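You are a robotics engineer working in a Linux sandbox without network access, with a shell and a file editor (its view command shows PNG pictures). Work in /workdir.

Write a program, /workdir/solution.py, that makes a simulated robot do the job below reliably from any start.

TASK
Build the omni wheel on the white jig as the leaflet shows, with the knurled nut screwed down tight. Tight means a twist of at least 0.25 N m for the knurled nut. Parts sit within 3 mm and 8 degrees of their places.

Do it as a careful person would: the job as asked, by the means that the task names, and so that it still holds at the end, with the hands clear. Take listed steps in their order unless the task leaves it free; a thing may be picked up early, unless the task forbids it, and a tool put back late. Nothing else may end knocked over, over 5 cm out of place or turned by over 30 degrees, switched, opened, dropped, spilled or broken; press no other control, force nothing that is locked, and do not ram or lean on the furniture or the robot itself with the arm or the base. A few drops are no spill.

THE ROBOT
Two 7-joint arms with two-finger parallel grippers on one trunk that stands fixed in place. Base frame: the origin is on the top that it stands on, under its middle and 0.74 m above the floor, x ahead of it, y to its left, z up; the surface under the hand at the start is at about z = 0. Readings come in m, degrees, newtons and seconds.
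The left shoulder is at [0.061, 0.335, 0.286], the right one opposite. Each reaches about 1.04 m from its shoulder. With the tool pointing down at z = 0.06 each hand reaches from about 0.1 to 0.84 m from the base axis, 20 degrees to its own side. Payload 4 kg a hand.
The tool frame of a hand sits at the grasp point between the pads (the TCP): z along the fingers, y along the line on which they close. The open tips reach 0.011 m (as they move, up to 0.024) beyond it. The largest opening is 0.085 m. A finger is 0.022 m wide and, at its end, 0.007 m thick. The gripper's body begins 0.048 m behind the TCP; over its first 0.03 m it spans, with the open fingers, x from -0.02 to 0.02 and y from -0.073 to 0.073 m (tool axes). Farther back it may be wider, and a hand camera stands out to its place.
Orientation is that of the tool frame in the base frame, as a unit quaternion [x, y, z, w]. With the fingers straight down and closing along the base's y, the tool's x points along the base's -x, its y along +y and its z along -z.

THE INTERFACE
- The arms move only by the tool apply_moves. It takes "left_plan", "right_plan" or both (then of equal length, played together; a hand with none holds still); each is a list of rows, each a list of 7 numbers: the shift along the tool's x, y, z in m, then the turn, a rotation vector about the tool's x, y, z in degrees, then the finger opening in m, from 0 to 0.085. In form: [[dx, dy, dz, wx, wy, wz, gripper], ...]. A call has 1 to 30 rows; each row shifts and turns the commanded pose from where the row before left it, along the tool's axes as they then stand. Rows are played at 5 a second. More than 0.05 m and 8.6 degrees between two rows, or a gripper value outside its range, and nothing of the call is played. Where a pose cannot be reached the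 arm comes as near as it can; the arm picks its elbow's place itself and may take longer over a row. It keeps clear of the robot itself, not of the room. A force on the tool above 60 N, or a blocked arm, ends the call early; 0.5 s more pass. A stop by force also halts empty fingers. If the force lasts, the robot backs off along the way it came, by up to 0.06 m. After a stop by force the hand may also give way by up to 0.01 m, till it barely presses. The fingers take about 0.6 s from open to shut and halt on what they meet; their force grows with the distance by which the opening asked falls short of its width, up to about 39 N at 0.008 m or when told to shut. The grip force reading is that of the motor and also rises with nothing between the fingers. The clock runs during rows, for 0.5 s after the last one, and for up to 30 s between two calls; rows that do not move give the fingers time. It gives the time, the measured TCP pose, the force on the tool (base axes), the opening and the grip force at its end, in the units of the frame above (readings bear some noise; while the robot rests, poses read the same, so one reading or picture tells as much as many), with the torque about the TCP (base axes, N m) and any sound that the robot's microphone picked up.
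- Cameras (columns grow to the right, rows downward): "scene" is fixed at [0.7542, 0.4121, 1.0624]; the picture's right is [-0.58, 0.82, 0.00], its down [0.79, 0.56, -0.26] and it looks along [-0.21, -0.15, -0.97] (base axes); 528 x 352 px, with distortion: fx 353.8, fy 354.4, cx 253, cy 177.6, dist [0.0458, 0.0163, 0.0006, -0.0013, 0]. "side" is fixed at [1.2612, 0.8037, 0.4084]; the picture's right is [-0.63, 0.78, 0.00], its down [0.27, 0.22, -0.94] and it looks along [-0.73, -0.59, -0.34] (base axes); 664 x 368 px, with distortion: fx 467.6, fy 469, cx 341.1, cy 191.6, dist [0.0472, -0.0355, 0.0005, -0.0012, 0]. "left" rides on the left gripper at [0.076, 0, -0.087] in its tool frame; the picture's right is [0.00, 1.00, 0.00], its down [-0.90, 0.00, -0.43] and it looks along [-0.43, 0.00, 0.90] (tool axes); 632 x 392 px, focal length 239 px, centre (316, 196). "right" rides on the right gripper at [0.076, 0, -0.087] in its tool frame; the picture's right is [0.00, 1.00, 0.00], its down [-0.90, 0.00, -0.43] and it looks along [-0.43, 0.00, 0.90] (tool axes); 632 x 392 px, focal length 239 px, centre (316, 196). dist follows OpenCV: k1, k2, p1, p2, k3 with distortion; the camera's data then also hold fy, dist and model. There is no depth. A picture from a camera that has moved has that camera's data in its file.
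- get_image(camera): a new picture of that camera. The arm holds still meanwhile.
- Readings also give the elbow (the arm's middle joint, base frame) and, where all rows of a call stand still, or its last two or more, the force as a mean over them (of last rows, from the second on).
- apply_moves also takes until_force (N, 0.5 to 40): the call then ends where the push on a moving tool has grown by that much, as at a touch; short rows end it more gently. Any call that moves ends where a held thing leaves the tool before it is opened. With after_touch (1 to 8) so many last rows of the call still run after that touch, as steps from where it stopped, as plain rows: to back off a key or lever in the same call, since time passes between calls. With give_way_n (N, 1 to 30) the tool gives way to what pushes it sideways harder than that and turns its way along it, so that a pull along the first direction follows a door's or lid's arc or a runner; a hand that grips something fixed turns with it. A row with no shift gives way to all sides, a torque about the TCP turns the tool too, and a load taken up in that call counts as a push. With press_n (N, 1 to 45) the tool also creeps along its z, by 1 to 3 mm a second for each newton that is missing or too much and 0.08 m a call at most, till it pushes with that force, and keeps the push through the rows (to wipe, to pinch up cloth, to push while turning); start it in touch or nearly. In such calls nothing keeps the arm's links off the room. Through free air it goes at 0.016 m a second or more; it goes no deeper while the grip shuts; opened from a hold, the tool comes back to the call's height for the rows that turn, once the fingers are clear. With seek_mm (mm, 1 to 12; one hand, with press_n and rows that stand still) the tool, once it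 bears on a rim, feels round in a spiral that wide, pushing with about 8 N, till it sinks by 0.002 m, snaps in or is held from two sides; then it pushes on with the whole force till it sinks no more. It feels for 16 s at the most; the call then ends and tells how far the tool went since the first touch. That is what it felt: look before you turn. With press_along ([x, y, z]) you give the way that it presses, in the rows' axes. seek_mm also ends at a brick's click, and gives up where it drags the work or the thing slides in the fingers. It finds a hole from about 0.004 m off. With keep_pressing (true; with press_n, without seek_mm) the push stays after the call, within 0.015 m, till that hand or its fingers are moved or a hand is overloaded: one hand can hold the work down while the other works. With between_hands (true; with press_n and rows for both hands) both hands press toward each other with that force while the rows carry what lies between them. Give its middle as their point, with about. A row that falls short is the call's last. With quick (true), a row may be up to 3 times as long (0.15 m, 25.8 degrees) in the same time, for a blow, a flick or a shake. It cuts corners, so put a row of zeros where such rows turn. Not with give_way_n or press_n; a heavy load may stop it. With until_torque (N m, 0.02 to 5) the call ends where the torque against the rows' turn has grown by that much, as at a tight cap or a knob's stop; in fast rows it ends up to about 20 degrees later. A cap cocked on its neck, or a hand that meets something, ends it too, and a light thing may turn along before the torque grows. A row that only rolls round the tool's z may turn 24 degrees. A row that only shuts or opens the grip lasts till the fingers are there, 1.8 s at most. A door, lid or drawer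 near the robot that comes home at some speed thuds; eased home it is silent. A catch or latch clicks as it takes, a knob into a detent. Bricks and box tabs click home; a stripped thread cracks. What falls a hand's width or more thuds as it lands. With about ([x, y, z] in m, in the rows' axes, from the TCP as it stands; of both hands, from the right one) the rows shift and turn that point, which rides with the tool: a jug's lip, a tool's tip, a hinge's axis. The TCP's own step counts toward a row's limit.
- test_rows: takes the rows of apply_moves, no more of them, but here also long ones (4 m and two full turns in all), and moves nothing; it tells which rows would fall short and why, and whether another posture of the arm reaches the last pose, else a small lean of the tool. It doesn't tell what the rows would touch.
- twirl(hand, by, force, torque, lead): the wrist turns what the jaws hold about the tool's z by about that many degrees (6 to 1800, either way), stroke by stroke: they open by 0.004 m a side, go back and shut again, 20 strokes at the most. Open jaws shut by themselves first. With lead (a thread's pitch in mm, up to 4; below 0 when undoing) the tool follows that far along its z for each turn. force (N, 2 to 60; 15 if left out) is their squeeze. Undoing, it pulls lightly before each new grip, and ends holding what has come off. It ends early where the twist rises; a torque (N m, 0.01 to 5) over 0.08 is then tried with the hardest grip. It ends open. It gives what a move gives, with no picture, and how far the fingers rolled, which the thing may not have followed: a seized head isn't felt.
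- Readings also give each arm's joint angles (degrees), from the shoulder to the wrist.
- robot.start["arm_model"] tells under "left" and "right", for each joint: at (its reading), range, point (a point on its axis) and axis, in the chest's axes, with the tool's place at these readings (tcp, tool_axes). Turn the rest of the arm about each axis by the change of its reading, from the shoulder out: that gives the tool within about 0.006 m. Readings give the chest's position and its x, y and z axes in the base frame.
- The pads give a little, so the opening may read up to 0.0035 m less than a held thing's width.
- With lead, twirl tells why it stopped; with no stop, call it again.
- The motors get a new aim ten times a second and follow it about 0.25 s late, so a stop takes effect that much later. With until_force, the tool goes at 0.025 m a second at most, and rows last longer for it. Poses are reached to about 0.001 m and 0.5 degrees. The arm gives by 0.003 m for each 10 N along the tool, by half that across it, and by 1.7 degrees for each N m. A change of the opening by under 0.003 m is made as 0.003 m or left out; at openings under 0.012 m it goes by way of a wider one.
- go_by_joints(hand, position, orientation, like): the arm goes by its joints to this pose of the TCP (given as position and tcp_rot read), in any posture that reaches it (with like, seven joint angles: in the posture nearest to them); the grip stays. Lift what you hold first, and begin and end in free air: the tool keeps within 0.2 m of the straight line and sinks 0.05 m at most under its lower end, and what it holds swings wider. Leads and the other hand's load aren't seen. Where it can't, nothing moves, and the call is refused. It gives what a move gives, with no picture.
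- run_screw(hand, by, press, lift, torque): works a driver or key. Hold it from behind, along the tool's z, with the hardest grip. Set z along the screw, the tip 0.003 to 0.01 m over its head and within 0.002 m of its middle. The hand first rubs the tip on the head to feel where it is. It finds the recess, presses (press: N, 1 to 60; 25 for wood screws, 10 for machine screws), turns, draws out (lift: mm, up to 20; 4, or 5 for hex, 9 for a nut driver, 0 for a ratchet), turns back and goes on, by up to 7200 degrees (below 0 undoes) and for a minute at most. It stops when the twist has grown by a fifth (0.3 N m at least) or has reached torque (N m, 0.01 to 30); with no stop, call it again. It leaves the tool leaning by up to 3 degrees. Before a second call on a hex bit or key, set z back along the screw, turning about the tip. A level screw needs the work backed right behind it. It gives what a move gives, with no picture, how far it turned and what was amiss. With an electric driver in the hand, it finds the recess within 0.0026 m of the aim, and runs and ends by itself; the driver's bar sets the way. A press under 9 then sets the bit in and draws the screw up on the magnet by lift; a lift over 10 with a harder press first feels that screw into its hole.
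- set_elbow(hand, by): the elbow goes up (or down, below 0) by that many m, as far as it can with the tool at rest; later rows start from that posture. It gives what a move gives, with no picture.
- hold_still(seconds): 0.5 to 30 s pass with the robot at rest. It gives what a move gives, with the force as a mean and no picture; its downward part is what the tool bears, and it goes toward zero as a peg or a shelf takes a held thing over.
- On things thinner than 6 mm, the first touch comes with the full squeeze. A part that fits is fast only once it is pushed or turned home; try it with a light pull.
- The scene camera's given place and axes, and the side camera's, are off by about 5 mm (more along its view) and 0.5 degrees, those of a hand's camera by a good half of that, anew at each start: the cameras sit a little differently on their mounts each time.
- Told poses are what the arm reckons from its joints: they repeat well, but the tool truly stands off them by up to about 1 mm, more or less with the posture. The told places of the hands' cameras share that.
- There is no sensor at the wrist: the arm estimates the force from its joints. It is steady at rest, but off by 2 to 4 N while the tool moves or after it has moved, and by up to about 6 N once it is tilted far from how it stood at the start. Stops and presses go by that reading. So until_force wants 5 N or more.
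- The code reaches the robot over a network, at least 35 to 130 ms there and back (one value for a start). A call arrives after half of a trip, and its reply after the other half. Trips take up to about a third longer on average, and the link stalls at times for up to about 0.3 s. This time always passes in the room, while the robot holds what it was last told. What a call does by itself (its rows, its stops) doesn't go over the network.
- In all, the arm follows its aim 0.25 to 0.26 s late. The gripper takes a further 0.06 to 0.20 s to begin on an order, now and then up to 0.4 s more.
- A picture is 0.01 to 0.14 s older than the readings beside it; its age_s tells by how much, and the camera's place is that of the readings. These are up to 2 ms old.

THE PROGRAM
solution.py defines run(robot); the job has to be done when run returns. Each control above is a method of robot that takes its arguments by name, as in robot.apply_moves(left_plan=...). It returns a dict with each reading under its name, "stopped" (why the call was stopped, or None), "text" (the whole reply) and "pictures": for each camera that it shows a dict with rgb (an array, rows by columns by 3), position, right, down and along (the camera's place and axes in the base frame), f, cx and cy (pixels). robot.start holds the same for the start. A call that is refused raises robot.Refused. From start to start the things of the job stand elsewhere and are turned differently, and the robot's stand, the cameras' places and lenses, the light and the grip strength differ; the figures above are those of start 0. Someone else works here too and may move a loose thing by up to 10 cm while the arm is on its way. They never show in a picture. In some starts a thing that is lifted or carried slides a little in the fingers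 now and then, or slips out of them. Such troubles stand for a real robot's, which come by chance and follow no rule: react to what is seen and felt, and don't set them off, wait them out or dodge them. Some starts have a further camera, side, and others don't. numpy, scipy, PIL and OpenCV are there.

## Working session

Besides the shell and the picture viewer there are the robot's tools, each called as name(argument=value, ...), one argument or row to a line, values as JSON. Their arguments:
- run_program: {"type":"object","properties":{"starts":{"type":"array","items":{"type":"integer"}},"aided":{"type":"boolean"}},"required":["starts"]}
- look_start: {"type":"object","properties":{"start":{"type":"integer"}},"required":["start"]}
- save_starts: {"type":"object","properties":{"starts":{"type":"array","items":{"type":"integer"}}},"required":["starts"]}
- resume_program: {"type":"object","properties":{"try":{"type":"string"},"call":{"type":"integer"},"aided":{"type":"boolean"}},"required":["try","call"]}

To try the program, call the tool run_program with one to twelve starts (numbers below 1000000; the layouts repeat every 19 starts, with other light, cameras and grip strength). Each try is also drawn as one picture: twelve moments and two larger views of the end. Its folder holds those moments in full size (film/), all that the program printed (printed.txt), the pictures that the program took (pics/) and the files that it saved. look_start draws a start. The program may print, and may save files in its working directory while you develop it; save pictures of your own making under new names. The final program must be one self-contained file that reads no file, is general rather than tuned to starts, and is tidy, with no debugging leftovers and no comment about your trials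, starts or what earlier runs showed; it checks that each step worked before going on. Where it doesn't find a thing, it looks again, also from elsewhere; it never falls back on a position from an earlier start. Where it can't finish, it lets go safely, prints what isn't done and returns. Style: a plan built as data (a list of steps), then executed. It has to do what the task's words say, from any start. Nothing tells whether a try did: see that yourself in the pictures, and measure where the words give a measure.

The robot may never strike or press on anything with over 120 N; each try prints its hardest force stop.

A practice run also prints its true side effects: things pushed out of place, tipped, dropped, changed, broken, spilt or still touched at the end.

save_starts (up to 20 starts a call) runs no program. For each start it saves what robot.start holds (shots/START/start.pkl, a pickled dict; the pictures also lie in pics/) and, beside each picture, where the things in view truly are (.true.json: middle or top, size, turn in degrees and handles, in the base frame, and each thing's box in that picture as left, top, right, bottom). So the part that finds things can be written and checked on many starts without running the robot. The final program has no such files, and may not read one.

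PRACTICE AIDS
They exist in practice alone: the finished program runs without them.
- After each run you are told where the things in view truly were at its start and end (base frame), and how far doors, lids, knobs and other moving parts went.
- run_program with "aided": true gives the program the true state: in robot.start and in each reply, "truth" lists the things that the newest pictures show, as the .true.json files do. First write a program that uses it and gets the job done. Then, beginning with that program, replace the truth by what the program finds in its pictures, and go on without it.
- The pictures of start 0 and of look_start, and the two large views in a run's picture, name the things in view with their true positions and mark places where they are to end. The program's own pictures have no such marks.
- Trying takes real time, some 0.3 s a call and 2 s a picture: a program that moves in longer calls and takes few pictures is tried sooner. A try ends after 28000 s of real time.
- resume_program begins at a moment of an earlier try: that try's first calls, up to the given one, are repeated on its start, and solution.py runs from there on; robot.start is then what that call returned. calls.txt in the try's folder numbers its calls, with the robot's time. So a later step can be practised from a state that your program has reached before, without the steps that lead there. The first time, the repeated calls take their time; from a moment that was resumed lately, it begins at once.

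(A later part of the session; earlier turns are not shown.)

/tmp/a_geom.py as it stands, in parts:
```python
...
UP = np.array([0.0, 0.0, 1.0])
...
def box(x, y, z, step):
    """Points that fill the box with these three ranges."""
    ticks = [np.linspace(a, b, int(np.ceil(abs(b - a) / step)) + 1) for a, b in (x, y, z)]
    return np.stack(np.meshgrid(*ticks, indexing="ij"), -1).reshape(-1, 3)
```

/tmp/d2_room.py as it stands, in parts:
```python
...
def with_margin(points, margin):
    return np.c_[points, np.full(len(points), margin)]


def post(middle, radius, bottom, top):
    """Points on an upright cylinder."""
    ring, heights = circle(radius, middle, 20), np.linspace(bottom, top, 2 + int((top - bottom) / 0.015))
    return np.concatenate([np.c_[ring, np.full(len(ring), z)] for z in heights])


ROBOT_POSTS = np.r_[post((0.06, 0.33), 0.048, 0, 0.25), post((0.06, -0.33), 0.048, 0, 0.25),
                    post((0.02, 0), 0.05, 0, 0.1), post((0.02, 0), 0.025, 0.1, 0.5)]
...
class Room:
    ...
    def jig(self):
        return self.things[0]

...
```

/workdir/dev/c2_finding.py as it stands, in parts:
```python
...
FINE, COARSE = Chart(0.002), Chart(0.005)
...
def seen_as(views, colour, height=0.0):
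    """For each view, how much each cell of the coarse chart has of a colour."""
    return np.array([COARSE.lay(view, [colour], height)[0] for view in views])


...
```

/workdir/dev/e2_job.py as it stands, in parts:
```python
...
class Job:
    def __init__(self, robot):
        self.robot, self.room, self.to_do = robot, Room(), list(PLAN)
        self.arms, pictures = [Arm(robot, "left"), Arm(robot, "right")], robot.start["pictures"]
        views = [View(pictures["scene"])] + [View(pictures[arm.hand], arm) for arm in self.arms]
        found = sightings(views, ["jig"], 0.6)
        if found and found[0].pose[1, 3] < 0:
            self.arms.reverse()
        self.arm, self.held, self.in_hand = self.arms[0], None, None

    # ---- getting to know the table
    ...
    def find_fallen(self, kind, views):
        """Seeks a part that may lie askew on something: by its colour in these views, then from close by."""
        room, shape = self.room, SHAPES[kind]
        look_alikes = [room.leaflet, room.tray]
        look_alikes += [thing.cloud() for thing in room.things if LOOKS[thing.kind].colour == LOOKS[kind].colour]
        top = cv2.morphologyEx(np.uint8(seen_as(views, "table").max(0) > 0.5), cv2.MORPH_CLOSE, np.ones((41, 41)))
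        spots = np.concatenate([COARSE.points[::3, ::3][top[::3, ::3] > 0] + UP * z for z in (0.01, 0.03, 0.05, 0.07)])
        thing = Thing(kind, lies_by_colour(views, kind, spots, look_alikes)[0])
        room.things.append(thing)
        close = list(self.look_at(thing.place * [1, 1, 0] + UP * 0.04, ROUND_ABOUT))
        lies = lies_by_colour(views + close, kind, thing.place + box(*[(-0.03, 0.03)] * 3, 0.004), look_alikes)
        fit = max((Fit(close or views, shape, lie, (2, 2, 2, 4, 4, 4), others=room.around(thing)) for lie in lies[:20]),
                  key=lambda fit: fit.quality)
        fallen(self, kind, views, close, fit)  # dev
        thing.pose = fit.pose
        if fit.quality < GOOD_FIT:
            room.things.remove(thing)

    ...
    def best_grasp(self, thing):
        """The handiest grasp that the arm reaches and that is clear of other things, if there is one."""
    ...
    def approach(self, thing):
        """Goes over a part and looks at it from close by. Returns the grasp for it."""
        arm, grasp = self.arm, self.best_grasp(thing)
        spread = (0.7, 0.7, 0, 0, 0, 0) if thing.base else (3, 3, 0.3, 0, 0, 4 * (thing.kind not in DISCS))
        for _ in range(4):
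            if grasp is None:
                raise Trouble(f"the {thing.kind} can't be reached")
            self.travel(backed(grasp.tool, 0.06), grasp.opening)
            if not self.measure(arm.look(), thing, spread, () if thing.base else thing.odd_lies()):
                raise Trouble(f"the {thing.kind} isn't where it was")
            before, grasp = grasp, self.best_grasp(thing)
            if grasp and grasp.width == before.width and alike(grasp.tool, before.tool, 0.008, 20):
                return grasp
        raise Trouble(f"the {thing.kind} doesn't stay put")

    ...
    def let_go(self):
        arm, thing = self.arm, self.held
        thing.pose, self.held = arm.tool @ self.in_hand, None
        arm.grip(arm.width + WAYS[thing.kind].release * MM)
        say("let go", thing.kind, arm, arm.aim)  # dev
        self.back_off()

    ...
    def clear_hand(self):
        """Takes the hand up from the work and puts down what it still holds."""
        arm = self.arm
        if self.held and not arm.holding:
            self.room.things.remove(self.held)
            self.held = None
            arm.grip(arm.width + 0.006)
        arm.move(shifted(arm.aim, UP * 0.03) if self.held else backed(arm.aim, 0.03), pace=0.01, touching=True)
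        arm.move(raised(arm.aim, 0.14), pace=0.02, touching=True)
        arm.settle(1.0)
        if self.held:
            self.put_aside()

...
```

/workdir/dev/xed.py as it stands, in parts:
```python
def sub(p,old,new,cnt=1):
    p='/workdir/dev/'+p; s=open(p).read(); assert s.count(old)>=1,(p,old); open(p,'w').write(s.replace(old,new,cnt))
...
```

```bash
cd /workdir; cat dev/c2_finding.py dev/d2_room.py dev/e1_grips.py
```

```text
# ---------------------------------------------------------------- finding things by colour and outline

Look = namedtuple("Look", "colour height turns")
LOOKS = {  # the height (mm) at which the outline lies, and the turns that look different
    "jig": Look("white", 5, [0]),
    "hub": Look("white", 9, range(0, 72, 8)),
    "middle": Look("red", 19, range(0, 72, 8)),
    "cover": Look("blue", 6, range(0, 72, 8)),
    "washer": Look("yellow", 6, [0]),
    "nut": Look("yellow", 10, [0]),
    "roller": Look("black", 17, range(0, 180, 15)),
}
DISCS = ("washer", "nut")
Sighting = namedtuple("Sighting", "score kind pose view")


def colours_of(view):
    """How much each pixel has of each colour that matters, judged against the green of the table."""
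    logs = np.log(cv2.GaussianBlur(view.rgb, (0, 0), 0.6) + 12)
    hue, light = logs[..., ::2] - logs[..., 1:2], logs.mean(2)
    green, usual = np.array([-0.22, -0.19]), 5.0
    for _ in range(3):
        table = (length(hue - green) < 0.12) & (view.clear > 0) & (light > 4.2)
        if table.any():
            green, usual = np.median(hue[table], 0), np.median(light[table])
    hue, light = hue - green, light - usual
    redder, bluer = hue[..., 0], hue[..., 1]
    colours = {
        "table": ramp(length(hue), 0.18, 0.11) * ramp(light, -1.3, -0.9) * ramp(light, 0.5, 0.35),
        "wood": ramp(length(hue - [0.35, -0.1]), 0.2, 0.12) * ramp(light, -0.8, -0.4),
        "white": ramp(length(hue - [0.2, 0.16]), 0.2, 0.13) * ramp(light, -0.15, 0.15),
        "black": ramp(length(hue - [0.23, 0.13]), 0.28, 0.18) * ramp(light, -0.1, -0.35),
        "red": ramp(redder, 0.35, 0.55) * ramp(bluer, -0.3, -0.15),
        "blue": ramp(bluer - redder, 0.1, 0.25) * ramp(bluer, 0.1, 0.2),
        "yellow": ramp(bluer, -0.15, -0.3) * ramp(redder, 0.0, 0.1),
    }
    glint, glare = 0.6 * colours["white"], ramp(view.rgb[..., :2].min(2), 225, 245)
    colours["red"], colours["blue"] = np.maximum(colours["red"], glint), np.maximum(colours["blue"], glint)
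    colours["yellow"] = np.max([colours["yellow"], glint + 0.6 * colours["wood"], glare], 0)
    colours["ground"] = np.maximum(colours["table"], colours["wood"])
    return {name: (image * view.clear).astype(np.float32) for name, image in colours.items()}


def colour_share(kind, fit):
    """How much of a fitted part shows the part's colour. White in the shade can't be told."""
    (view,), colour = fit.views, LOOKS[kind].colour
    points = carry(fit.pose, fit.shape.skin)
    shares = View.sample(view.colours[colour], view.project(points[view.shows(points, fit.others)]))
    return 1.0 if colour == "white" else float(shares.sum() / max(len(shares), 1))


class Chart:
    """A grid over the part of the room that the arms reach, onto which pictures are laid."""

    def __init__(self, cell):
        self.cell = cell
        x, y = np.meshgrid(np.arange(-0.2, 1.2, cell), np.arange(-0.5, 0.5, cell))
        self.points = np.stack([x, y, 0 * x], -1)

    def lay(self, view, names, height):
        pixels = view.project(self.points + UP * height).astype(np.float32)
        return [cv2.remap(view.colours[name], pixels, None, cv2.INTER_LINEAR) for name in names]

    def room_in(self, mask):
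        """How far each cell of a mask lies from its border."""
        return cv2.distanceTransform(mask.astype(np.uint8), cv2.DIST_L2, 3) * self.cell

    def stencil(self, radius, yaw):
        """The points of a square patch of the grid, as a thing that is turned by yaw has them."""
        ticks = np.arange(-int(radius / self.cell), int(radius / self.cell) + 1) * self.cell
        x, y = np.meshgrid(ticks, ticks)
        return np.stack([x, y, 0 * x], -1) @ turn(UP * yaw)

    def matches(self, own, ground, stencils, least):
        """(score, pose) where own colour fills a stencil's inside and the ground shows round it."""
        def share(image, mask):
            return cv2.filter2D(image, -1, mask.astype(np.float32) / mask.sum(), borderType=cv2.BORDER_CONSTANT)

        best, yaws = np.zeros_like(own), np.zeros_like(own)
        for yaw, inside, outside in stencils:
            score = share(own, inside) * share(ground, outside)
            yaws[score > best] = yaw
            best = np.maximum(best, score)
        peaks = (best > least) & (best == cv2.dilate(best, np.ones((9, 9))))
        found = sorted(zip(best[peaks], self.points[peaks], yaws[peaks]), key=lambda match: -match[0])
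        return [(float(score), level(*point, yaw)) for score, point, yaw in found]


FINE, COARSE = Chart(0.002), Chart(0.005)


@functools.lru_cache(maxsize=None)
def stencils_of(kind):
    shape, stencils = SHAPES[kind], []
    for yaw in LOOKS[kind].turns:
        points = FINE.stencil(shape.radius + 0.014, yaw)
        inside = np.any([shape.holds(points + UP * z) for z in np.linspace(*shape.extent[:, 2], 15)[1:-1]], 0)
        if kind == "roller":
            inside &= np.abs(points[..., 1]) < 0.016
        apart = FINE.room_in(~inside)
        outside = (apart > 0.0025) & (apart < 0.011)
        if kind in ("middle", "washer", "nut"):
            outside &= length(points) > shape.radius
        stencils.append((yaw, inside, outside))
    return stencils


def sightings(views, kinds, least=0.3):
    """Where these views seem to show parts of these kinds, the likeliest first."""
    found = []
    for view in views:
        for kind in kinds:
            look = LOOKS[kind]
            own, ground = FINE.lay(view, (look.colour, "ground" if kind == "roller" else "table"), look.height * MM)
            found += [Sighting(score, kind, where, view)
                      for score, where in FINE.matches(own, ground * (1 - own), stencils_of(kind), least)]
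    return sorted(found, key=lambda sighting: -sighting.score)


def seen_as(views, colour, height=0.0):
    """For each view, how much each cell of the coarse chart has of a colour."""
    return np.array([COARSE.lay(view, [colour], height)[0] for view in views])


def lies_by_colour(views, kind, spots, look_alikes):
    """Poses near these spots, at any tilt, where all the views show a part's colour; the likeliest first.

    The colour counts half where it may be that of a look-alike, which is given by points on it.
    """
    def axes_of(states):
        return turn(states[:, 3:] * [1, 1, 0]) @ turn(states[:, 3:] * UP)

    def scores(states):
        points = states[:, None, :3] + skin @ axes_of(states).transpose(0, 2, 1)
        total = sum(View.sample(image, view.project(points)) for view, image in zip(views, images))
        return (total[..., 0] / np.maximum(total[..., 1], 2) * (points[..., 2] > -MM)).mean(1)

    shape, random, images = SHAPES[kind], np.random.default_rng(0), []
    skin = random.permutation(shape.skin)[:80] - shape.middle
    for view in views:
        share = np.ones(view.clear.shape, np.float32)
        for points in filter(len, look_alikes):
            cv2.fillConvexPoly(share, view.outline(points), 0.5)
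        images.append(np.dstack([view.colours[LOOKS[kind].colour] * share, view.clear]))
    states = np.c_[spots, random.normal(size=spots.shape) * [20, 20, 180]]
    states = states[np.argsort(-scores(states))[:60]]
    for jitter in np.geomspace(1, 0.1, 10)[:, None] * [0.008, 0.008, 0.008, 15, 15, 15]:
        trials = states + np.r_[np.zeros((1, 60, 6)), random.normal(size=(40, 60, 6)) * jitter]
        states = trials[scores(trials.reshape(-1, 6)).reshape(-1, 60).argmax(0), np.arange(60)]
    states = states[np.argsort(-scores(states))]
    print("   colour", scores(states[[0, 5, 20, 59]]).round(2), (states[0] * [1000, 1000, 1000, 1, 1, 1]).round())  # dev
    return [pose(place, axes) @ pose(-shape.middle) for place, axes in zip(states[:, :3], axes_of(states))]


def find_leaflet(views, facing):
    """Points on the leaflet and its stand. It faces a given place, and is known by its edge on the table."""
    width, depth, height, lean = 0.42, 0.193, 0.265, 0.135
    table = seen_as(views, "table").max(0)
    paper = seen_as(views, "white").max(0) * (1 - table)
    stencils = []
    for yaw in range(0, 360, 2):
        x, y, _ = np.moveaxis(COARSE.stencil(width / 2 + 0.04, yaw), -1, 0)
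        beyond = np.maximum(np.abs(x) - width / 2, -y)
        stencils.append((yaw, (beyond < 0) & (y < 0.05), (beyond > 0) & (beyond < 0.02) & (y < 0.04)))
    face = box((-width / 2, width / 2), (0, 0), (0, height), 0.01)
    face[:, 1] = face[:, 2] * lean / height
    for _, where in COARSE.matches(paper, table, stencils, 0.3):
        if carry(inverse(where), facing)[1] < -0.05:
            print("leaflet", _, carry(where, np.array([0, depth / 2, 0])).round(3), yaw_of(where))  # dev
            return carry(where, np.r_[face, box((-width / 2, width / 2), (lean, depth), (0, 0.2), 0.02)])
    return None


def find_tray(views):
    """Points that fill the wooden tray."""
    wood = (seen_as(views, "wood", 0.012).max(0) > 0.5) & (seen_as(views, "table", 0.012).max(0) < 0.5)
    outlines, _ = cv2.findContours(wood.astype(np.uint8), cv2.RETR_EXTERNAL, cv2.CHAIN_APPROX_SIMPLE)
    inside = np.zeros(wood.shape, np.uint8)
    for outline in sorted(outlines, key=cv2.contourArea)[-1:]:
        if cv2.contourArea(outline) * COARSE.cell ** 2 > 0.005:
            cv2.fillConvexPoly(inside, cv2.convexHull(outline), 1)
    return np.concatenate([COARSE.points[inside > 0] + UP * z for z in (0.008, 0.02)])


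# ---------------------------------------------------------------- the things on the table, and ways between them

class Thing:
    """A part or the jig. Once built in, it has a seat on another thing."""

    def __init__(self, kind, where):
        self.kind, self.shape, self.pose, self.home = kind, SHAPES[kind], where, where
        self.base = self.seat = None

    @property
    def place(self):
        return self.pose[:3, 3]

    @property
    def fixed(self):
        return self.base is not None or self.kind == "jig"

    def cloud(self):
        return carry(self.pose, np.r_[self.shape.points[::2], self.shape.body])

    def odd_lies(self):
        """How a part that has fallen may lie near its noted place: poses, each with the spread for a fit."""
        flat = level(*self.place, yaw_of(self.pose))
        if self.kind == "roller":  # flat at any height and turn, or with one end propped up
            propped = [flat @ pose(UP * 3 * MM, turn([tilt, 0, 0])) for tilt in (-38, -28, 28, 38)]
            return ([(flat @ level(yaw=yaw), (3, 3, 3, 0, 0, 10)) for yaw in range(0, 180, 30)]
                    + [(lie, (3, 3, 1, 1.5, 0, 7)) for lie in propped])
        if self.kind in DISCS and self.place[2] < 0.03:
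            on_rim = pose(UP * self.shape.radius, turn([90, 0, 0])) @ pose(-self.shape.middle)
            spot = level(*carry(self.pose, self.shape.middle)[:2])
            lies = [(spot @ level(yaw=yaw) @ on_rim, (5, 5, 0.5, 3, 3, 8)) for yaw in range(0, 360, 20)]
            return lies + [(spot @ UPTURNED, (3, 3, 0.3, 0, 0, 0))] * (self.kind == "nut")
        return [(shifted(flat, UP * rise * MM), (4, 4, 4, 5, 5, 5)) for rise in (0, 12, 24)]


class Solid:
    """Convex blocks that move with the tool."""

    def __init__(self, blocks):
        self.blocks, self.corners = blocks, np.concatenate(blocks)
        self.planes = [np.unique(ConvexHull(block).equations.round(6), axis=0) for block in blocks]

    def gap(self, tool, obstacles, table=0.0):
        """The least room left to the table's height and to obstacles (points, each with its own margin)."""
        local = carry(inverse(tool), obstacles[:, :3])
        near = ((local > self.corners.min(0) - 0.05) & (local < self.corners.max(0) + 0.05)).all(1)
        gaps = [((local[near] @ planes[:, :3].T + planes[:, 3]).max(1) - obstacles[near, 3]).min(initial=0.03)
                for planes in self.planes]
        return min(*gaps, carry(tool, self.corners)[:, 2].min() - table)


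@functools.lru_cache(maxsize=None)
def bare_hand(opening):
    upper_parts = [((30, 100), (-30, 30), (-125, -72)),  # camera
                   ((30, 80), (-47, 47), (-200, -135)),  # the wrist's own camera
                   ((-14, 14), (-70, 70), (-112, -74)),  # knuckles
                   ((-56, 45), (-45, 45), (-350, -85))]  # wrist
    return Solid(gripper_blocks(opening) + [box(*ranges, step=1000) * MM for ranges in upper_parts])


def hand_solid(opening, load=None):
    """The hand, and with it the outline of a load given as (shape, pose in the hand), with room to slide down."""
    hand = bare_hand(round(opening, 3))
    if load is None:
        return hand
    shape, in_hand = load
    outline = box(*shape.extent.T, 1) if shape is SHAPES["roller"] else post((0, 0), shape.radius, *shape.extent[:, 2])
    outline = carry(in_hand, outline)
    return Solid(hand.blocks + [np.r_[outline, outline + [0, 0, 0.01]]])


def with_margin(points, margin):
    return np.c_[points, np.full(len(points), margin)]


def post(middle, radius, bottom, top):
    """Points on an upright cylinder."""
    ring, heights = circle(radius, middle, 20), np.linspace(bottom, top, 2 + int((top - bottom) / 0.015))
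    return np.concatenate([np.c_[ring, np.full(len(ring), z)] for z in heights])


ROBOT_POSTS = np.r_[post((0.06, 0.33), 0.048, 0, 0.25), post((0.06, -0.33), 0.048, 0, 0.25),
                    post((0.02, 0), 0.05, 0, 0.1), post((0.02, 0), 0.025, 0.1, 0.5)]
RAILS = np.concatenate([box((-26, 26), (side * 18, side * 25), (15, 21), 3.5) for side in (-1, 1)]) * MM


class Room:
    """What is known of the table: things, the leaflet on its stand and the roller tray."""

    def __init__(self):
        self.things, self.bumps, self.space = [], [], np.zeros(COARSE.points.shape[:2])
        self.leaflet = self.tray = self.rails = np.zeros((0, 3))

    @property
    def jig(self):
        return self.things[0]

    def loose(self, kind=None):
        return [thing for thing in self.things if not thing.fixed and kind in (None, thing.kind)]

    def built(self, kind=None):
        return [thing for thing in self.things if thing.fixed and kind in (None, thing.kind)]

    def survey(self, views, wanted):
        """Finds the loose parts of a list of kinds, and what else is on the table. Tells whether all were found."""
        leaflet = find_leaflet(views, self.jig.place)
        self.leaflet = self.leaflet if leaflet is None else leaflet
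        table, self.tray = seen_as(views, "table").max(0) > 0.5, find_tray(views)
        self.things, missing = self.built(), list(wanted)
        for sighting in sightings(views, set(wanted), 0.45):
            thing = self.identify(sighting) if missing else None
            if thing and thing.kind in missing:
                missing.remove(thing.kind)
                self.things.append(thing)
                table |= length((COARSE.points - thing.place)[..., :2]) < thing.shape.radius + 0.01
        self.space = COARSE.room_in(cv2.morphologyEx(table.astype(np.uint8), cv2.MORPH_CLOSE, np.ones((3, 3))))
        print("survey", missing, [(t.kind, *(t.place * 1000).round().astype(int).tolist(), round(yaw_of(t.pose))) for t in self.loose()])  # dev
        return not missing

    def identify(self, sighting):
        """The new thing that a sighting shows, if it is none of the known ones and its edges bear it out."""
        _, kind, where, view = sighting
        place, radius = where[:3, 3], SHAPES[kind].radius
        if (any(length((thing.place - place)[:2]) < max(radius, thing.shape.radius) for thing in self.things)
                or not view.shows(place[None] + UP * LOOKS[kind].height * MM,
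                                  [(thing.shape, thing.pose) for thing in self.things])[0]):
            return None
        if kind == "roller":
            in_tray = (length((self.tray - place)[:, :2]) < 0.008).any()
            where = shifted(where, UP * (0.018 if in_tray else 0.012))
        guesses = [(kind, where)]
        if kind == "middle":  # its two layers of arms look alike from above
            guesses.append((kind, where @ level(yaw=36)))
        if kind in DISCS:
            guesses = [(disc, where) for disc in DISCS]
        fits = [(kind, Fit([view], SHAPES[kind], guess, (3, 3, 0.5, 0, 0, 5 * (kind not in DISCS))))
                for kind, guess in guesses]
        kind, fit = max(fits, key=lambda pair: pair[1].quality)
        print("     id", [(k, round(f.quality, 2)) for k, f in fits]) if len(fits) > 1 else 0  # dev
        return Thing(kind, level(*fit.pose[:2, 3], where[2, 3], yaw_of(fit.pose))) if fit.quality > GOOD_FIT else None

    def note_rails(self):
        """Notes where the tray's rails run, from the rollers that lie on them side by side."""
        poses = [roller.pose for roller in self.loose("roller") if roller.place[2] > 0.015]
        if poses:
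            yaw = bearing(np.median([heading(2 * yaw_of(where)) for where in poses], 0)) / 2
            self.rails = np.concatenate([carry(level(*where[:2, 3], 0, yaw), RAILS) for where in poses])

    def free_spots(self, thing, near):
        """Places on the table where a thing can be put down, the nearest first."""
        radius = thing.shape.radius
        spots = COARSE.points[::3, ::3][self.space[::3, ::3] > radius + 0.025]
        others = np.concatenate([other.cloud() for other in self.things if other is not thing])
        for spot in sorted(spots, key=lambda spot: length(spot - near)):
            if (length(spot - self.jig.place) > radius + 0.1
                    and length((others - spot)[:, :2]).min() > radius + 0.025):
                yield spot

    def update(self, thing, where):
        """Notes a new pose of a thing, and of the rollers that it bears."""
        thing.pose = where
        for roller in self.built("roller"):
            if roller.base is thing:
                roller.pose = where @ roller.seat

    def around(self, thing):
        """The shapes and poses of the other things that may hide this one."""
        return [(other.shape, other.pose) for other in self.things
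                if other is not thing and length(other.place - thing.place) < 0.16]

    def bumps_at(self, tool):
        """How much the fingers have met near this pose; a bump in nearly the same pose counts twice."""
        return sum(alike(bump, tool, 0.03, angle) for bump in self.bumps for angle in (8, 45))

    def obstacles(self, without=None, into_tray=False, margin=0.01):
        """Points that the hand must stay off, each with a margin: none for parts, this one for what is less sure."""
        clouds = [thing.cloud() for thing in self.things if thing is not without]
        return np.r_[with_margin(np.concatenate(clouds + [self.rails if into_tray else self.tray]), 0.0),
                     with_margin(np.r_[self.leaflet, ROBOT_POSTS], margin)]

    def route(self, arm, goal, solid, without=None):
        """Goals for the arm that lead to this one past the things in the way, with as much room as can be had."""
        def clear(tool):
            wanted = min(room, *(gap + widening * length(tool[:3, 3] - place) for place, gap in ends))
            return arm.reaches(tool, spare=-0.006) and solid.gap(tool, obstacles) > wanted - 0.001

        for room, widening, margin in ((0.012, 0.2, 0.01), (0.005, 0.2, 0.01), (0.002, 0.05, 0.005)):
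            obstacles = self.obstacles(without, margin=margin)
            ends = [(end[:3, 3], solid.gap(end, obstacles)) for end in (arm.aim, goal)]
            for goals in arm.ways_to(goal):
                if all(map(clear, arm.way(goals, 0.012))):
                    return goals
        raise Trouble("there is no free way")


# ---------------------------------------------------------------- how each part is held and where it goes (mm)

# A grasp: the tool's pose on the part, the part's width there, how wide the fingers open to get there, and how
# awkward it is. A part is built in only with a grasp that is not awkward at all; else it is put down and taken anew.
Grasp = namedtuple("Grasp", "tool width opening awkward")
MOST_TILT = 63
ANY_TILT = range(-45, MOST_TILT + 1, 3)


def pinches(point, way, width, depth, room, tilts, awkward=0):
    """Grasps that reach so deep under a point of a part's top, with the tool's x pointing this way."""
    for tilt in tilts:
        # A tilted finger dips into the part with one corner; that corner's cut is centred on the point.
        axes, slope, sign = tool_axes(way, heading(way)[:2] * tilt), np.tan(np.radians(abs(tilt))), np.copysign(1, tilt)
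        behind = depth * slope
        ahead = min(FINGER_WIDTH * np.hypot(1, slope) - behind, depth / max(slope, 1e-6))
        tips = point - UP * depth + sign * (axes[:, 0] * FINGER_WIDTH - heading(way) * (ahead - behind)) / 2
        yield Grasp(backed(pose(tips * MM, axes), tip_reach(width * MM)), width * MM, (width + room) * MM,
                    awkward + (tilt != 0))


def hub_grasps():
    for angle, flip in itertools.product(range(0, 360, 72), (90, -90)):
        yield from pinches(1.5 * heading(angle) + UP * 42.4, angle + flip, 28.5, 20, 20, ANY_TILT)


def plate_grasps(top, depth, most_tilt):
    """Upright fingers wedge into two pockets. Tilted ones would ride up there, so they take the neck of an arm."""
    slight, steep = range(-most_tilt, most_tilt + 1, 3), [tilt for tilt in ANY_TILT if abs(tilt) >= 30]
    for angle, flip in itertools.product(range(0, 360, 72), (0, 180)):
        yield from pinches(10.6 * heading(angle + 36) + UP * top, angle + 36 + flip, 48.5, depth, 22, slight)
        yield from pinches(32.1 * heading(angle) + UP * top, angle + flip, 13.8, 6.3, 9, steep)


def disc_grasps(top, width, depth, tilts=ANY_TILT):
    for way in range(0, 360, 15):
        yield from pinches(UP * top, way, width, depth, 16, tilts)


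def nut_grasps():
    """An upturned nut is taken with the hand as flat as can be, so that the hand can swing it over."""
    yield from disc_grasps(14.2, 37.6, 9.5)
    for grasp in disc_grasps(10.2, 37.6, 8.5, range(39, MOST_TILT + 1, 3)):
        yield grasp._replace(tool=UPTURNED @ grasp.tool, awkward=2 + MOST_TILT - round(tilt_of(grasp.tool)))


def roller_grasps():
    """The fingers take the barrel, leaning round it if need be; in a tight place the axle's ends, or only the top."""
    for way, tilt in itertools.product((90, -90), ANY_TILT):
        axes, depth = tool_axes(way, heading(way + 90)[:2] * tilt), 6 * MM * (1 - abs(tilt) / 75)
        yield Grasp(backed(pose(axes=axes), tip_reach(24 * MM) - depth), 24 * MM, 30.5 * MM, 0)
    for way in (0, 180):
        yield from pinches(UP * 5, way, 46.4, 10, 7, ANY_TILT, awkward=1)
        for skew, aside in itertools.product(range(-35, 36, 7), (0, -2, 2, -4, 4)):
            yield from pinches(UP * 5 + heading(way + skew) * aside, way + skew, 46.4 - skew ** 2 / 250, 10, 7,
                               (0, -10, 10, -20, 20), awkward=2 + abs(skew) * 0.4 + abs(aside))
    for way, aside in itertools.product((90, -90), (0, -4, 4)):
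        yield from pinches(UP * 12 + heading(90) * aside, way, 22, 6.5, 6, ANY_TILT, awkward=25 + abs(aside))


GRASPS = {
    "hub": list(hub_grasps()),
    "middle": list(plate_grasps(25, 12, 18)),
    "cover": list(plate_grasps(8, 6.3, 9)),
    "washer": list(disc_grasps(8, 41.8, 6.3)),
    "nut": list(nut_grasps()),
    "roller": list(roller_grasps()),
}

# How a part goes in: the poses on its seat that are alike, how high over it and how far aside the hand looks from,
# the heights at which it feels for a hindrance, how it wiggles then (x, y, turn), and how far the fingers let go.
Way = namedtuple("Way", "turns hover aside stages wiggle release")
FIFTHS, ANY_TURN = [level(yaw=yaw) for yaw in range(0, 360, 72)], [level(yaw=yaw) for yaw in range(0, 360, 15)]
LEANING = [pose(axes=turn([0, 18, 0])) @ level(yaw=yaw) for yaw in (0, 180)]
WAYS = {
    "hub": Way(FIFTHS, 35, 0, (12, 6, 0), (1.2, 1.2, 3), 12),
    "roller": Way(LEANING, 45, 0, (15, 9, 3, 0), (1.0, 1.6, 0), 6),
    "middle": Way(FIFTHS, 64, 60, (54, 47, 34, 28, 12, 5, 0), (1.2, 1.2, 2), 8),
    "cover": Way(FIFTHS, 40, 60, (29, 22, 12, 6, 3, 0), (1.2, 1.2, 2), 4),
    "washer": Way(ANY_TURN, 32, 35, (21, 15, 8, 0), (1.5, 1.5, 0), 10),
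    "nut": Way(ANY_TURN, 16, 35, (5,), (0, 0, 0), 10),
}

Step = namedtuple("Step", "name action kind base seat")


def roller_steps(base, first_pocket, height):
    return [Step(f"roller {k + 1} in the {base} plate", "build", "roller", base,
                 level(yaw=first_pocket + 72 * k) @ level(50.55 * MM, 0, height * MM)) for k in range(5)]


PLAN = [
    Step("jig and parts found", "prepare", None, None, None),
    Step("hub plate on the jig", "build", "hub", "jig", level(z=20 * MM)),
    *roller_steps("hub", 0, 8),
    Step("middle plate on the hub", "build", "middle", "hub", level(z=11 * MM)),
    *roller_steps("middle", 36, 22),
    Step("cover plate on the middle plate", "build", "cover", "middle", level(z=25 * MM)),
    Step("washer on the stud", "build", "washer", "hub", level(z=44 * MM)),
    Step("nut started on the stud", "start_nut", "nut", "hub", level(z=61 * MM)),
    Step("nut screwed down tight", "tighten", None, "hub", level(z=52 * MM)),
]
```

```bash
cd /workdir; cat dev/d1_arm.py dev/z_dev.py dev/z_drop2.py dev/t46.py dev/lib.py dev/build.sh dev/final.sh dev/mkprobe.sh
```

```text
# ---------------------------------------------------------------- the arm

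def tool_axes(yaw, lean=(0, 0)):
    """yaw tells where the tool's x (the camera's side) points, lean which way and how far the fingers lean."""
    return turn([lean[1], -lean[0], 0]) @ turn(UP * yaw) @ np.diag([1.0, -1.0, -1.0])


def backed(tool, distance):
    return shifted(tool, -tool[:3, 2] * distance)


def tilt_of(tool):
    return angle_between(tool[:3, 2], -UP)


def raised(tool, height):
    return shifted(tool, UP * max(0.0, height - tool[2, 3]))


class Arm:
    """One arm: its readings, its reach, and moves to poses of the tool."""
    UPPER_ARM, FOREARM, HAND_LENGTH, NEAREST, FARTHEST = 0.4206, 0.315, 0.3095, 0.252, 0.718
    MOST_BEND, MOST_ROLL = 106.0, 115.0

    def __init__(self, robot, hand):
        self.robot, self.hand, self.side = robot, hand, 1 if hand == "left" else -1
        self.shoulder = np.array([0.061, 0.335 * self.side, 0.286])
        self.read(robot.start)
        self.camera, self.mount = inverse(self.tool) @ camera_of(robot.start["pictures"][hand]), np.zeros(6)
        self.aim, self.opening, self.holding = self.tool, WIDE, None

    def read(self, reply):
        self.tool = pose(reply[self.hand + "_position"], Rotation.from_quat(reply[self.hand + "_tcp_rot"]).as_matrix())
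        self.width = reply[self.hand + "_grip_width"]
        self.roll = reply[self.hand + "_joint angles"][6]
        self.reply = reply

    def look(self):
        return View(self.robot.get_image(camera=self.hand)["pictures"][self.hand], self)

    def to_wrist(self, tool):
        return backed(tool, self.HAND_LENGTH)[:3, 3] - self.shoulder

    def bend(self, tool):
        """The angle between the forearm and the tool, with the elbow on top."""
        to_wrist = self.to_wrist(tool)
        span = length(to_wrist)
        dip = np.degrees(np.arccos((span ** 2 + self.FOREARM ** 2 - self.UPPER_ARM ** 2) / (2 * span * self.FOREARM)))
        return angle_between(turn(unit(np.cross(UP, to_wrist)) * dip) @ to_wrist / span, tool[:3, 2])

    def reaches(self, tool, spare=0.0):
        to_wrist = self.to_wrist(tool)
        return (self.NEAREST + max(spare, -0.006) <= length(to_wrist) <= self.FARTHEST - spare
                and length(to_wrist[:2]) > 0.15 and self.bend(tool) <= self.MOST_BEND)

    def stance(self, tool, roll=0.0):
        """Position, yaw and lean. The yaw is counted so that the last joint stays in its range, near this roll."""
        lean = unit(tool[:2, 2]) * tilt_of(tool)
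        yaw = bearing(turn([-lean[1], lean[0], 0]) @ tool[:3, 0])
        expected = bearing(self.to_wrist(tool)) - self.side * roll
        return np.r_[tool[:3, 3], expected + wrap(yaw - expected), lean]

    def can_stand(self, tool, spare=0.0):
        roll = self.stance(tool)[3] - bearing(self.to_wrist(tool))
        return self.reaches(tool, spare) and abs(roll) <= self.MOST_ROLL

    def swing(self, tool):
        """How far the hand has to turn to get to this pose."""
        return abs(self.stance(tool)[3] - self.stance(self.aim, self.roll)[3])

    def way(self, goals, pace):
        """The poses, one for each row, that lead through these goals with a halt at each."""
        poses, here = [], self.stance(self.aim, self.roll)
        for goal in goals:
            there = self.stance(goal)
            if abs(wrap(there[3] - here[3])) < 8:
                there[3] = here[3] + wrap(there[3] - here[3])
            rows = max(1, int(np.ceil(max(length(there[:3] - here[:3]) / pace, length(there[3:] - here[3:]) / 7.5))))
            poses += [pose(s[:3], tool_axes(s[3], s[4:])) for s in np.linspace(here, there, rows + 1)[1:]] + [goal]
            here = there
        return poses

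    def ways_to(self, goal):
        """Lists of goals that lead to this one: the low and straight ones first, then higher ones and detours."""
        start, end = self.stance(self.aim, self.roll), self.stance(goal)
        across, half = np.cross(UP, unit((end - start)[:3] * [1, 1, 0])), (start + end) / 2
        choices = itertools.product(np.arange(0.03, 0.36, 0.015), (0, 0.08, -0.08, 0.16, -0.16))
        for height, detour in sorted(choices, key=lambda choice: choice[0] + abs(choice[1])):
            first, last = (raised(tool, height) for tool in (self.aim, goal))
            bend = pose((first[:3, 3] + last[:3, 3]) / 2 + across * detour, tool_axes(half[3], half[4:]))
            needed = height > start[2], detour != 0, height > end[2], True
            yield list(itertools.compress((first, bend, last, goal), needed))

    def play(self, rows, aim=None, **options):
        """Plays rows that lead to this aim. Without one, or after a stop, the arm aims at where it has got to."""
        plan = [[*map(float, row), self.opening] for row in rows]
        self.read(self.robot.apply_moves(**{self.hand + "_plan": plan}, **options))
        stopped = self.reply["stopped"]
        self.aim = self.tool if stopped or aim is None else aim
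        if self.holding and (self.width < self.holding - 5 * MM or "left the tool" in (stopped or "")):
            self.holding = None
            print("   ", stopped, self.tool[:3, 3], self.width, self.reply["t"])  # dev
            raise Trouble("the part slipped out of the fingers")
        return stopped

    def move(self, *goals, pace=0.04, touching=False, **options):
        """Moves through these poses. Unless it may be touching something, the tool has to get there."""
        poses = [self.aim] + self.way(goals, pace)
        steps = [inverse(a) @ b for a, b in zip(poses, poses[1:])]
        rows = [[*step[:3, 3], *turn_of(step[:3, :3])] for step in steps]
        for first in range(0, len(rows), 30):
            stopped = self.play(rows[first:first + 30], poses[min(first + 30, len(rows))], **options)
            if stopped:
                raise Trouble(f"a move was stopped: {stopped}")
        if not touching:
            if not alike(self.aim, self.tool, 5 * MM, 3):
                self.aim = self.tool
                raise Trouble("the hand didn't get where it was sent")
            self.settle(0.7)

    def settle(self, share):
        """Rows only tell steps, so the pose aimed at drifts: in free air the reading corrects it."""
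        miss = inverse(self.aim) @ self.tool
        self.aim = self.aim @ pose(miss[:3, 3] * share, turn(turn_of(miss[:3, :3]) * share))

    def unwind(self):
        """Puts the elbow back on top: it drifts aside as the arm goes to and fro, till a joint runs out."""
        if abs(self.reply[self.hand + "_joint angles"][2]) > 20:
            with contextlib.suppress(self.robot.Refused):
                self.read(self.robot.go_by_joints(hand=self.hand, position=self.reply[self.hand + "_position"],
                                                  orientation=self.reply[self.hand + "_tcp_rot"],
                                                  like=[0, 20, 0, 90, 0, 70, self.roll]))
                self.aim = self.tool

    def grip(self, opening):
        self.opening, self.holding = float(np.clip(opening, 0, WIDE)), None
        self.play([np.zeros(6)] * 2, self.aim)

    def twirl(self, turns, pitch, twist):
        """Turns a nut, and ends open. Tells whether it stopped the wrist with the twist asked for."""
        self.read(self.robot.twirl(hand=self.hand, by=360 * turns, force=15, torque=twist, lead=pitch / MM))
        self.aim, self.opening, self.holding = self.tool, min(self.width, WIDE), None
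        print("    twirl", round(360 * turns), twist, [self.reply[k] for k in ("stopped", "t", "fingers rolled", "strokes", self.hand + "_force")])  # dev
        return "torque asked" in (self.reply["stopped"] or "")




# ---- dev only
import pickle
np.set_printoptions(suppress=True, linewidth=200, legacy="1.25")
_SEEN = []
def keep(view):
    if not hasattr(view, "n"):
        _SEEN.append(0); view.n = len(_SEEN)
        pickle.dump(dict(rgb=view.rgb.astype(np.uint8), told=view.told, camera=view.camera, focal=view.focal, centre=view.centre, tool=view.tool, opening=view.opening), open(f"v{view.n:03d}.pkl", "wb"))
    return view.n
def note(what, kind, fit, view):
    n = keep(view)
    pickle.dump((kind, fit.guess, fit.pose, fit.spread, fit.axes, [(next(k for k in SHAPES if SHAPES[k] is s), p) for s, p in fit.others]), open(f"v{n:03d}_{what}_{kind}.fit", "wb"))
    T = fit.pose
    _LOG.write(f"  v{n} {what} {kind} {(T[:3,3]*1000).round(1)} yaw {yaw_of(T):.1f} d {(fit.state*fit.spread*[1000,1000,1000,1,1,1]).round(1)} q {fit.quality:.2f} n {fit.count}\n")
def say(what, arg, arm, goal, *more):
    _LOG.write(f"    {what} {arg} {more or ''} err {((arm.tool[:3,3]-goal[:3,3])*1000).round(1)} F {arm.reply[arm.hand+'_force']} w {arm.width} g {arm.reply[arm.hand+'_grip_force']} t {arm.reply['t']} {np.round(arm.reply[arm.hand+'_joint angles']).astype(int) if what in('gripped','let go') else ''}\n")
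def snap(robot, arm):
    keep(arm.look()); robot.get_image(camera="scene"); _LOG.write(f"  snap v{len(_SEEN)}\n")
_LOG = open("log.txt", "w", buffering=1)
_print = print
def print(*a):
    _print(*a, file=_LOG)
    if isinstance(a[0], str) and (": " in a[0][:45] or a[0].startswith("The wheel")) and not a[0].startswith(("t:", " ")) and "\n" not in a[0]: _print(*a)
def fallen(job, kind, views, close, fit):
    room = job.room; n = len(_SEEN)
    ids = [keep(v) for v in views], [keep(v) for v in close]
    pickle.dump(dict(kind=kind, ids=ids, pose=fit.pose, q=fit.quality, things=[(t.kind, t.pose, t.fixed) for t in room.things[:-1]], leaflet=room.leaflet, tray=room.tray, truth=getattr(job, "_truth", None)), open(f"fallen{len(_SEEN):03d}.pkl", "wb"))
    print(f"  FALLEN {len(_SEEN)} {kind} mid {(carry(fit.pose, fit.shape.middle) * 1000).round(1)} yaw {yaw_of(fit.pose):.0f} tilt {angle_between(fit.pose[:3, 2], UP):.0f} q {fit.quality:.2f} close {len(close)}")


# ---- dev only: lets parts fall on purpose near the jig, to try the recovery
TRIES = 14
_NAMES = dict(hub="hub plate", middle="middle plate", cover="cover plate", washer="thrust washer", nut="knurled nut", roller="wheel roller")
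_travel, _carry_out = Job.travel, Job.carry_out
def _drop(self, why):
    arm = self.arm; self._mode -= 1; kind = self.held.kind; at = (arm.tool @ self.in_hand)[:3, 3]
    _LOG.write(f"INJECT {why} {kind} at {at.round(3)} off {length((at - self.room.jig.place)[:2]) * 1000:.0f}\n")
    self.robot.apply_moves(**{arm.hand + "_plan": [[0, 0, 0, 0, 0, 0, min(arm.width + 0.012, WIDE)]] * 3})
    arm.play([np.zeros(6)] * 2, arm.aim)
def snap(robot, arm):
    pass
_search = Job.search
def search(self):
    views = _search(self); kind = self.to_do[0].kind
    if kind:
        t = self.robot.get_image(camera="scene").get("truth") or []
        t += self.robot.get_image(camera=self.arm.hand).get("truth") or []
        t = {(*x["centre"], x["yaw"], x["tilt"]) for x in t if x["name"] == _NAMES[kind]}
        self._truth = t
        if kind != "roller": _LOG.write(f"  TRUTH {kind} {t} survey {[(x.place * 1000).round() for x in self.room.loose(kind)]}\n")
    return views
def travel(self, goal, opening=None):
    if self.held and self._mode > 0 and length((goal[:3, 3] - self.room.jig.place)[:2]) < 0.1 and self.held.kind == self.to_do[0].kind and sys._getframe(1).f_code.co_name == "bring":
        arm = self.arm
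        goals = self.room.route(arm, goal, hand_solid(arm.width, (self.held.shape, self.in_hand)), self.held)
        way = arm.way(goals, 0.005)
        far = dict(hub=0.085, middle=0.1, cover=0.1, washer=0.075, nut=0.075, roller=0.07)[self.held.kind]
        near = [k for k, t in enumerate(way) if length(((t @ self.in_hand)[:3, 3] - self.room.jig.place)[:2]) < far]
        if near:
            k = near[int(self._rng.integers(len(near)))]
            arm.move(*[g for g in goals if any(g is w for w in way[:k])], way[k]); _drop(self, "late")
    return _travel(self, goal, opening)
def carry_out(self, step):
    if not hasattr(self, "_rng"): self._rng = np.random.default_rng(int(self.robot.start["pictures"]["scene"]["rgb"].sum()))
    self._mode = 0 if step.kind == "roller" else 2
    return _carry_out(self, step)
import sys
Job.travel, Job.carry_out, Job.search = travel, carry_out, search
import sys; sys.path.insert(0,'dev')
from lib import *
import json
def pv(run,name):
    d=json.load(open(f'/workdir/runs/{run}/pics/{name}.json')); d['rgb']=np.array(Image.open(f'/workdir/runs/{run}/pics/{name}.png').convert('RGB'))
    return d
run='049_start1011'
calls=[int(l.split()[0]) for l in open(f'/workdir/runs/{run}/calls.txt') if 'get_image' in l]
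pics=sorted(p for p in glob.glob(f'/workdir/runs/{run}/pics/*.png') if '000_' not in p)
CAM=pose((0.076,0,-0.087),np.array([[0,1,0],[-0.902,0,-0.432],[-0.432,0,0.902]]).T); CAM[:3,:3]=Rotation.from_matrix(CAM[:3,:3]).as_matrix()
def V(n):
    d=pv(run,os.path.basename(pics[calls.index(n)])[:-4]); told=camera_of(d)
    return View(d,fakearm(told@inverse(CAM),told,np.zeros(6)+1e-9,0.085))
views=[V(n) for n in (48,50,52,54,56,58,60,62)]; close=[V(n) for n in (65,67,69)]
jig=Thing('jig',level(0.505,0.202,0,0)); leaflet=find_leaflet(views,jig.place); tray=find_tray(views)
la=[leaflet,tray,jig.cloud()]
top = cv2.morphologyEx(np.uint8(seen_as(views, "table").max(0) > 0.5), cv2.MORPH_CLOSE, np.ones((41, 41)))
spots = np.concatenate([COARSE.points[::3, ::3][top[::3, ::3] > 0] + UP * z for z in (0.01, 0.03, 0.05, 0.07)])
print(len(spots)); t=time.time()
l=lies_by_colour(views,'hub',spots,la); print(time.time()-t)
l=lies_by_colour(views+close,'hub',l[0][:3,3]+box(*[(-0.03, 0.03)] * 3, 0.004),la); print(time.time()-t)
fits=[Fit(close,SHAPES['hub'],x,(2,2,2,4,4,4),others=[(jig.shape,jig.pose)]) for x in l[:20]]; print(time.time()-t)
for f in fits: print((carry(f.pose,f.shape.middle)*1000).round(1),round(yaw_of(f.pose)%72),round(angle_between(f.pose[:3,2],UP)),round(f.quality,2))
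f=max(fits,key=lambda f:f.quality)
mont([draw(v,f) for v in close],'/tmp/m.png')
import pickle,glob,sys,time,json
from PIL import Image,ImageDraw
import os
_src=''.join(open('/workdir/dev/'+f).read() for f in sorted(os.listdir('/workdir/dev')) if f[0] in 'abcde' and f.endswith('.py') and ('_' in f[:3]))
exec(compile(_src,'sol','exec'))
np.set_printoptions(suppress=True,linewidth=200)
def pk(f):
    d=pickle.load(open(f,'rb')); return list(d['pictures'].values())[0] if 'pictures' in d else d
import types
def fakearm(tool,told,mount,w): return types.SimpleNamespace(tool=tool,camera=inverse(tool)@told,mount=mount,width=w)
def load(f,mount=np.zeros(6)):
    d=pk(f); return View(d,fakearm(pose(d['tp'],d['tR']),camera_of(d),mount,d['w']))
def mont(ims,out,cols=3,labels=None):
    w,h=ims[0].size; W=Image.new('RGB',(w*cols,h*((len(ims)+cols-1)//cols)))
    for k,im in enumerate(ims):
        im=im.copy()
        if labels: ImageDraw.Draw(im).text((3,3),str(labels[k]),fill=(255,255,0))
        W.paste(im,((k%cols)*w,(k//cols)*h))
    W.save(out)
def draw(view,fits,half=110,size=480,ctr=None,mask=True):
    fits=fits if isinstance(fits,list) else [fits]
    c=view.project(carry(fits[0].pose,fits[0].shape.middle)) if ctr is None else np.array(ctr,float)
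    s=size/2/half; M=np.array([[s,0,size/2-s*c[0]],[0,s,size/2-s*c[1]]])
    im=cv2.warpAffine(view.rgb,M,(size,size),flags=cv2.INTER_CUBIC).clip(0,255).astype(np.uint8)
    if mask:
        m=cv2.warpAffine(view.clear,M,(size,size)); im[(m==0)]=(im[m==0]*0.7+[0,0,50]).astype(np.uint8)
    for f in fits:
        e=Edges(view,f.shape,f.pose,f.axes,f.spread,f.others)
        if not len(e.pixels): continue
        e.search(4); w=(e.strength*np.exp(-0.5*(e.found/0.8)**2)).max(1)
        for p,ww in zip(e.pixels@M[:,:2].T+M[:,2],w):
            cv2.circle(im,tuple(np.round(p*16).astype(int)),14,(0,255,255) if ww>0.35 else (255,0,255),-1,cv2.LINE_AA,4)
    return Image.fromarray(im)
def desc(f):
    T=f.pose; return f"{(T[:3,3]*1000).round(2)} yaw {yaw_of(T):.2f} tilt {T[2,:2].round(3)*57.3} q {f.quality:.2f} n {f.count}"
def lv(run,n,mount=None):
    d=pickle.load(open(glob.glob(f'/workdir/runs/{rn(run)}/v{n:03d}.pkl')[0],'rb')); t=d['told']
    if mount is None:
        M=inverse(t)@d['camera']; mount=np.r_[M[:3,3],turn_of(M[:3,:3])]
    return View(dict(rgb=d['rgb'],position=t[:3,3],right=t[:3,0],down=t[:3,1],along=t[:3,2],f=d['focal'][0],cx=d['centre'][0]+.5,cy=d['centre'][1]+.5),fakearm(d['tool'],t,mount,d['opening']))
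def lf(run,n,what,kind):
    k,guess,p,spread,axes,others=pickle.load(open(glob.glob(f'/workdir/runs/{rn(run)}/v{n:03d}_{what}_{kind}.fit')[0],'rb'))
    class F: pass
    f=F(); f.shape=SHAPES[k]; f.guess=guess; f.pose=p; f.spread=spread; f.axes=axes; f.others=[(SHAPES[a],b) for a,b in others]; f.sp=spread/[MM,MM,MM,1,1,1]
    return f
def bright(v,g=0.55):
    v.rgb=255*(v.rgb/255)**g; return v
def rn(run): return run if isinstance(run,str) else '%03d_*'%run
#!/bin/sh
cd /workdir/dev; cat [a-e]*_*.py "$@" > ../solution.py; python3 -m py_compile ../solution.py
#!/bin/sh
cd /workdir/dev; cat [a-e]*_*.py | grep -v '  # dev$' > ../solution.py; python3 -m py_compile ../solution.py
#!/bin/sh
# mkprobe.sh RUN NDONE [LAST]: resumes with the first NDONE steps done
cd /workdir/dev; M=$(grep -m1 "^mount" ../runs/$1/log.txt)
cat > z_probe.py <<F

def run(robot):
    import re
    robot.start.update({k: v for k, v in robot.hold_still(seconds=1.0).items() if k != "pictures"})
    robot.start["pictures"] = {c: robot.get_image(camera=c)["pictures"][c] for c in ("left", "right", "scene")}
    job = Job(robot); room = job.room
    m = re.search(r"mount \[(.*?)\] \[(.*?)\] (\S+)", "$M"); p = np.array(m[2].split(), float) * MM
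    job.arm = arm = next(a for a in job.arms if a.side == np.sign(p[1]))
    arm.mount = np.array(m[1].split(), float) * [MM, MM, MM, 1, 1, 1]
    room.things = [Thing("jig", level(*p, float(m[3])))]
    xs = np.arange(5) * 0.0523 + (0.636 if arm.side < 0 else 0.156)
    room.things += [Thing("roller", level(x, y * arm.side, 0.018)) for x in xs for y in (0.1748, 0.2596)]
    room.note_rails(); room.things = room.things[:1]
    for step in PLAN[1:$2]:
        thing = Thing(step.kind, job.seat_of(step)); thing.base, thing.seat = room.built(step.base)[0], step.seat
        room.things.append(thing)
    job.to_do = list(PLAN[$2:])
    job.search()
    while len(job.to_do) > len(PLAN) - ${3:-17} and job.carry_out(job.to_do[0]):
        job.to_do.pop(0)
    job.withdraw()
    _print("left:", len(job.to_do), arm.reply["t"])
F
sh build.sh z_dev.py z_probe.py
```

```bash
cd /workdir; cat dev/xed.py; cat > /tmp/e.py <<'E'
from xed import *
sub('e2_job.py', '''        top = cv2.morphologyEx(np.uint8(seen_as(views, "table").max(0) > 0.5), cv2.MORPH_CLOSE, np.ones((41, 41)))
        spots = np.concatenate([COARSE.points[::3, ::3][top[::3, ::3] > 0] + UP * z for z in (0.01, 0.03, 0.05, 0.07)])
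''', '''        spots = self.last_place.get(kind, room.jig.place) * [1, 1, 0] + box((-0.15, 0.15), (-0.15, 0.15), (0.01, 0.09), 0.012)
''')
sub('e2_job.py', '''        look_alikes = [room.leaflet, room.tray]
''', '''        look_alikes = [room.leaflet, room.tray, *ROBOT_POSTS]
''')
sub('d2_room.py', '''ROBOT_POSTS = np.r_[post((0.06, 0.33), 0.048, 0, 0.25), post((0.06, -0.33), 0.048, 0, 0.25),
                    post((0.02, 0), 0.05, 0, 0.1), post((0.02, 0), 0.025, 0.1, 0.5)]''',
'''ROBOT_POSTS = [post((0.06, 0.33), 0.048, 0, 0.25), post((0.06, -0.33), 0.048, 0, 0.25),
               post((0.02, 0), 0.05, 0, 0.1), post((0.02, 0), 0.025, 0.1, 0.5)]''')
sub('d2_room.py', '''with_margin(np.r_[self.leaflet, ROBOT_POSTS], margin)]''', '''with_margin(np.concatenate([self.leaflet, *ROBOT_POSTS]), margin)]''')
sub('e2_job.py', '''        self.arm, self.held, self.in_hand = self.arms[0], None, None
''', '''        self.arm, self.held, self.in_hand, self.last_place = self.arms[0], None, None, {}
''')
sub('e2_job.py', '''        arm, grasp = self.arm, self.best_grasp(thing)
        spread = (0.7''', '''        arm, grasp, self.last_place[thing.kind] = self.arm, self.best_grasp(thing), thing.place
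        spread = (0.7''')
sub('e2_job.py', '''        thing.pose, self.held = arm.tool @ self.in_hand, None
''', '''        thing.pose, self.held = arm.tool @ self.in_hand, None
        self.last_place[thing.kind] = thing.place
''')
sub('e2_job.py', '''            self.room.things.remove(self.held)
            self.held = None
''', '''            self.room.things.remove(self.held)
            self.last_place[self.held.kind], self.held = arm.tool[:3, 3], None
''')
E
cd dev; PYTHONPATH=. python3 /tmp/e.py; cd ..; grep -n "left the tool\|slip" runs/049_start1011/printed.txt | head; sed -n 38,50p runs/049_start1011/calls.txt | cut -c1-200
```

```text
def sub(p,old,new,cnt=1):
    p='/workdir/dev/'+p; s=open(p).read(); assert s.count(old)>=1,(p,old); open(p,'w').write(s.replace(old,new,cnt))
def between(p,a,b,new):
    p='/workdir/dev/'+p; s=open(p).read(); i=s.index(a); j=s.index(b,i) if b else len(s); open(p,'w').write(s[:i]+new+s[j:])
2:hub plate on the jig: the part slipped out of the fingers
38 66.2 s apply_moves
39 67.4 s apply_moves
40 68.8 s apply_moves
41 70.0 s apply_moves
42 72.1 s apply_moves
43 73.3 s apply_moves
44 74.7 s apply_moves
45 75.6 s apply_moves
46 77.4 s apply_moves
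47 79.4 s apply_moves
48 79.5 s get_image
49 81.5 s apply_moves
50 81.6 s get_image
```

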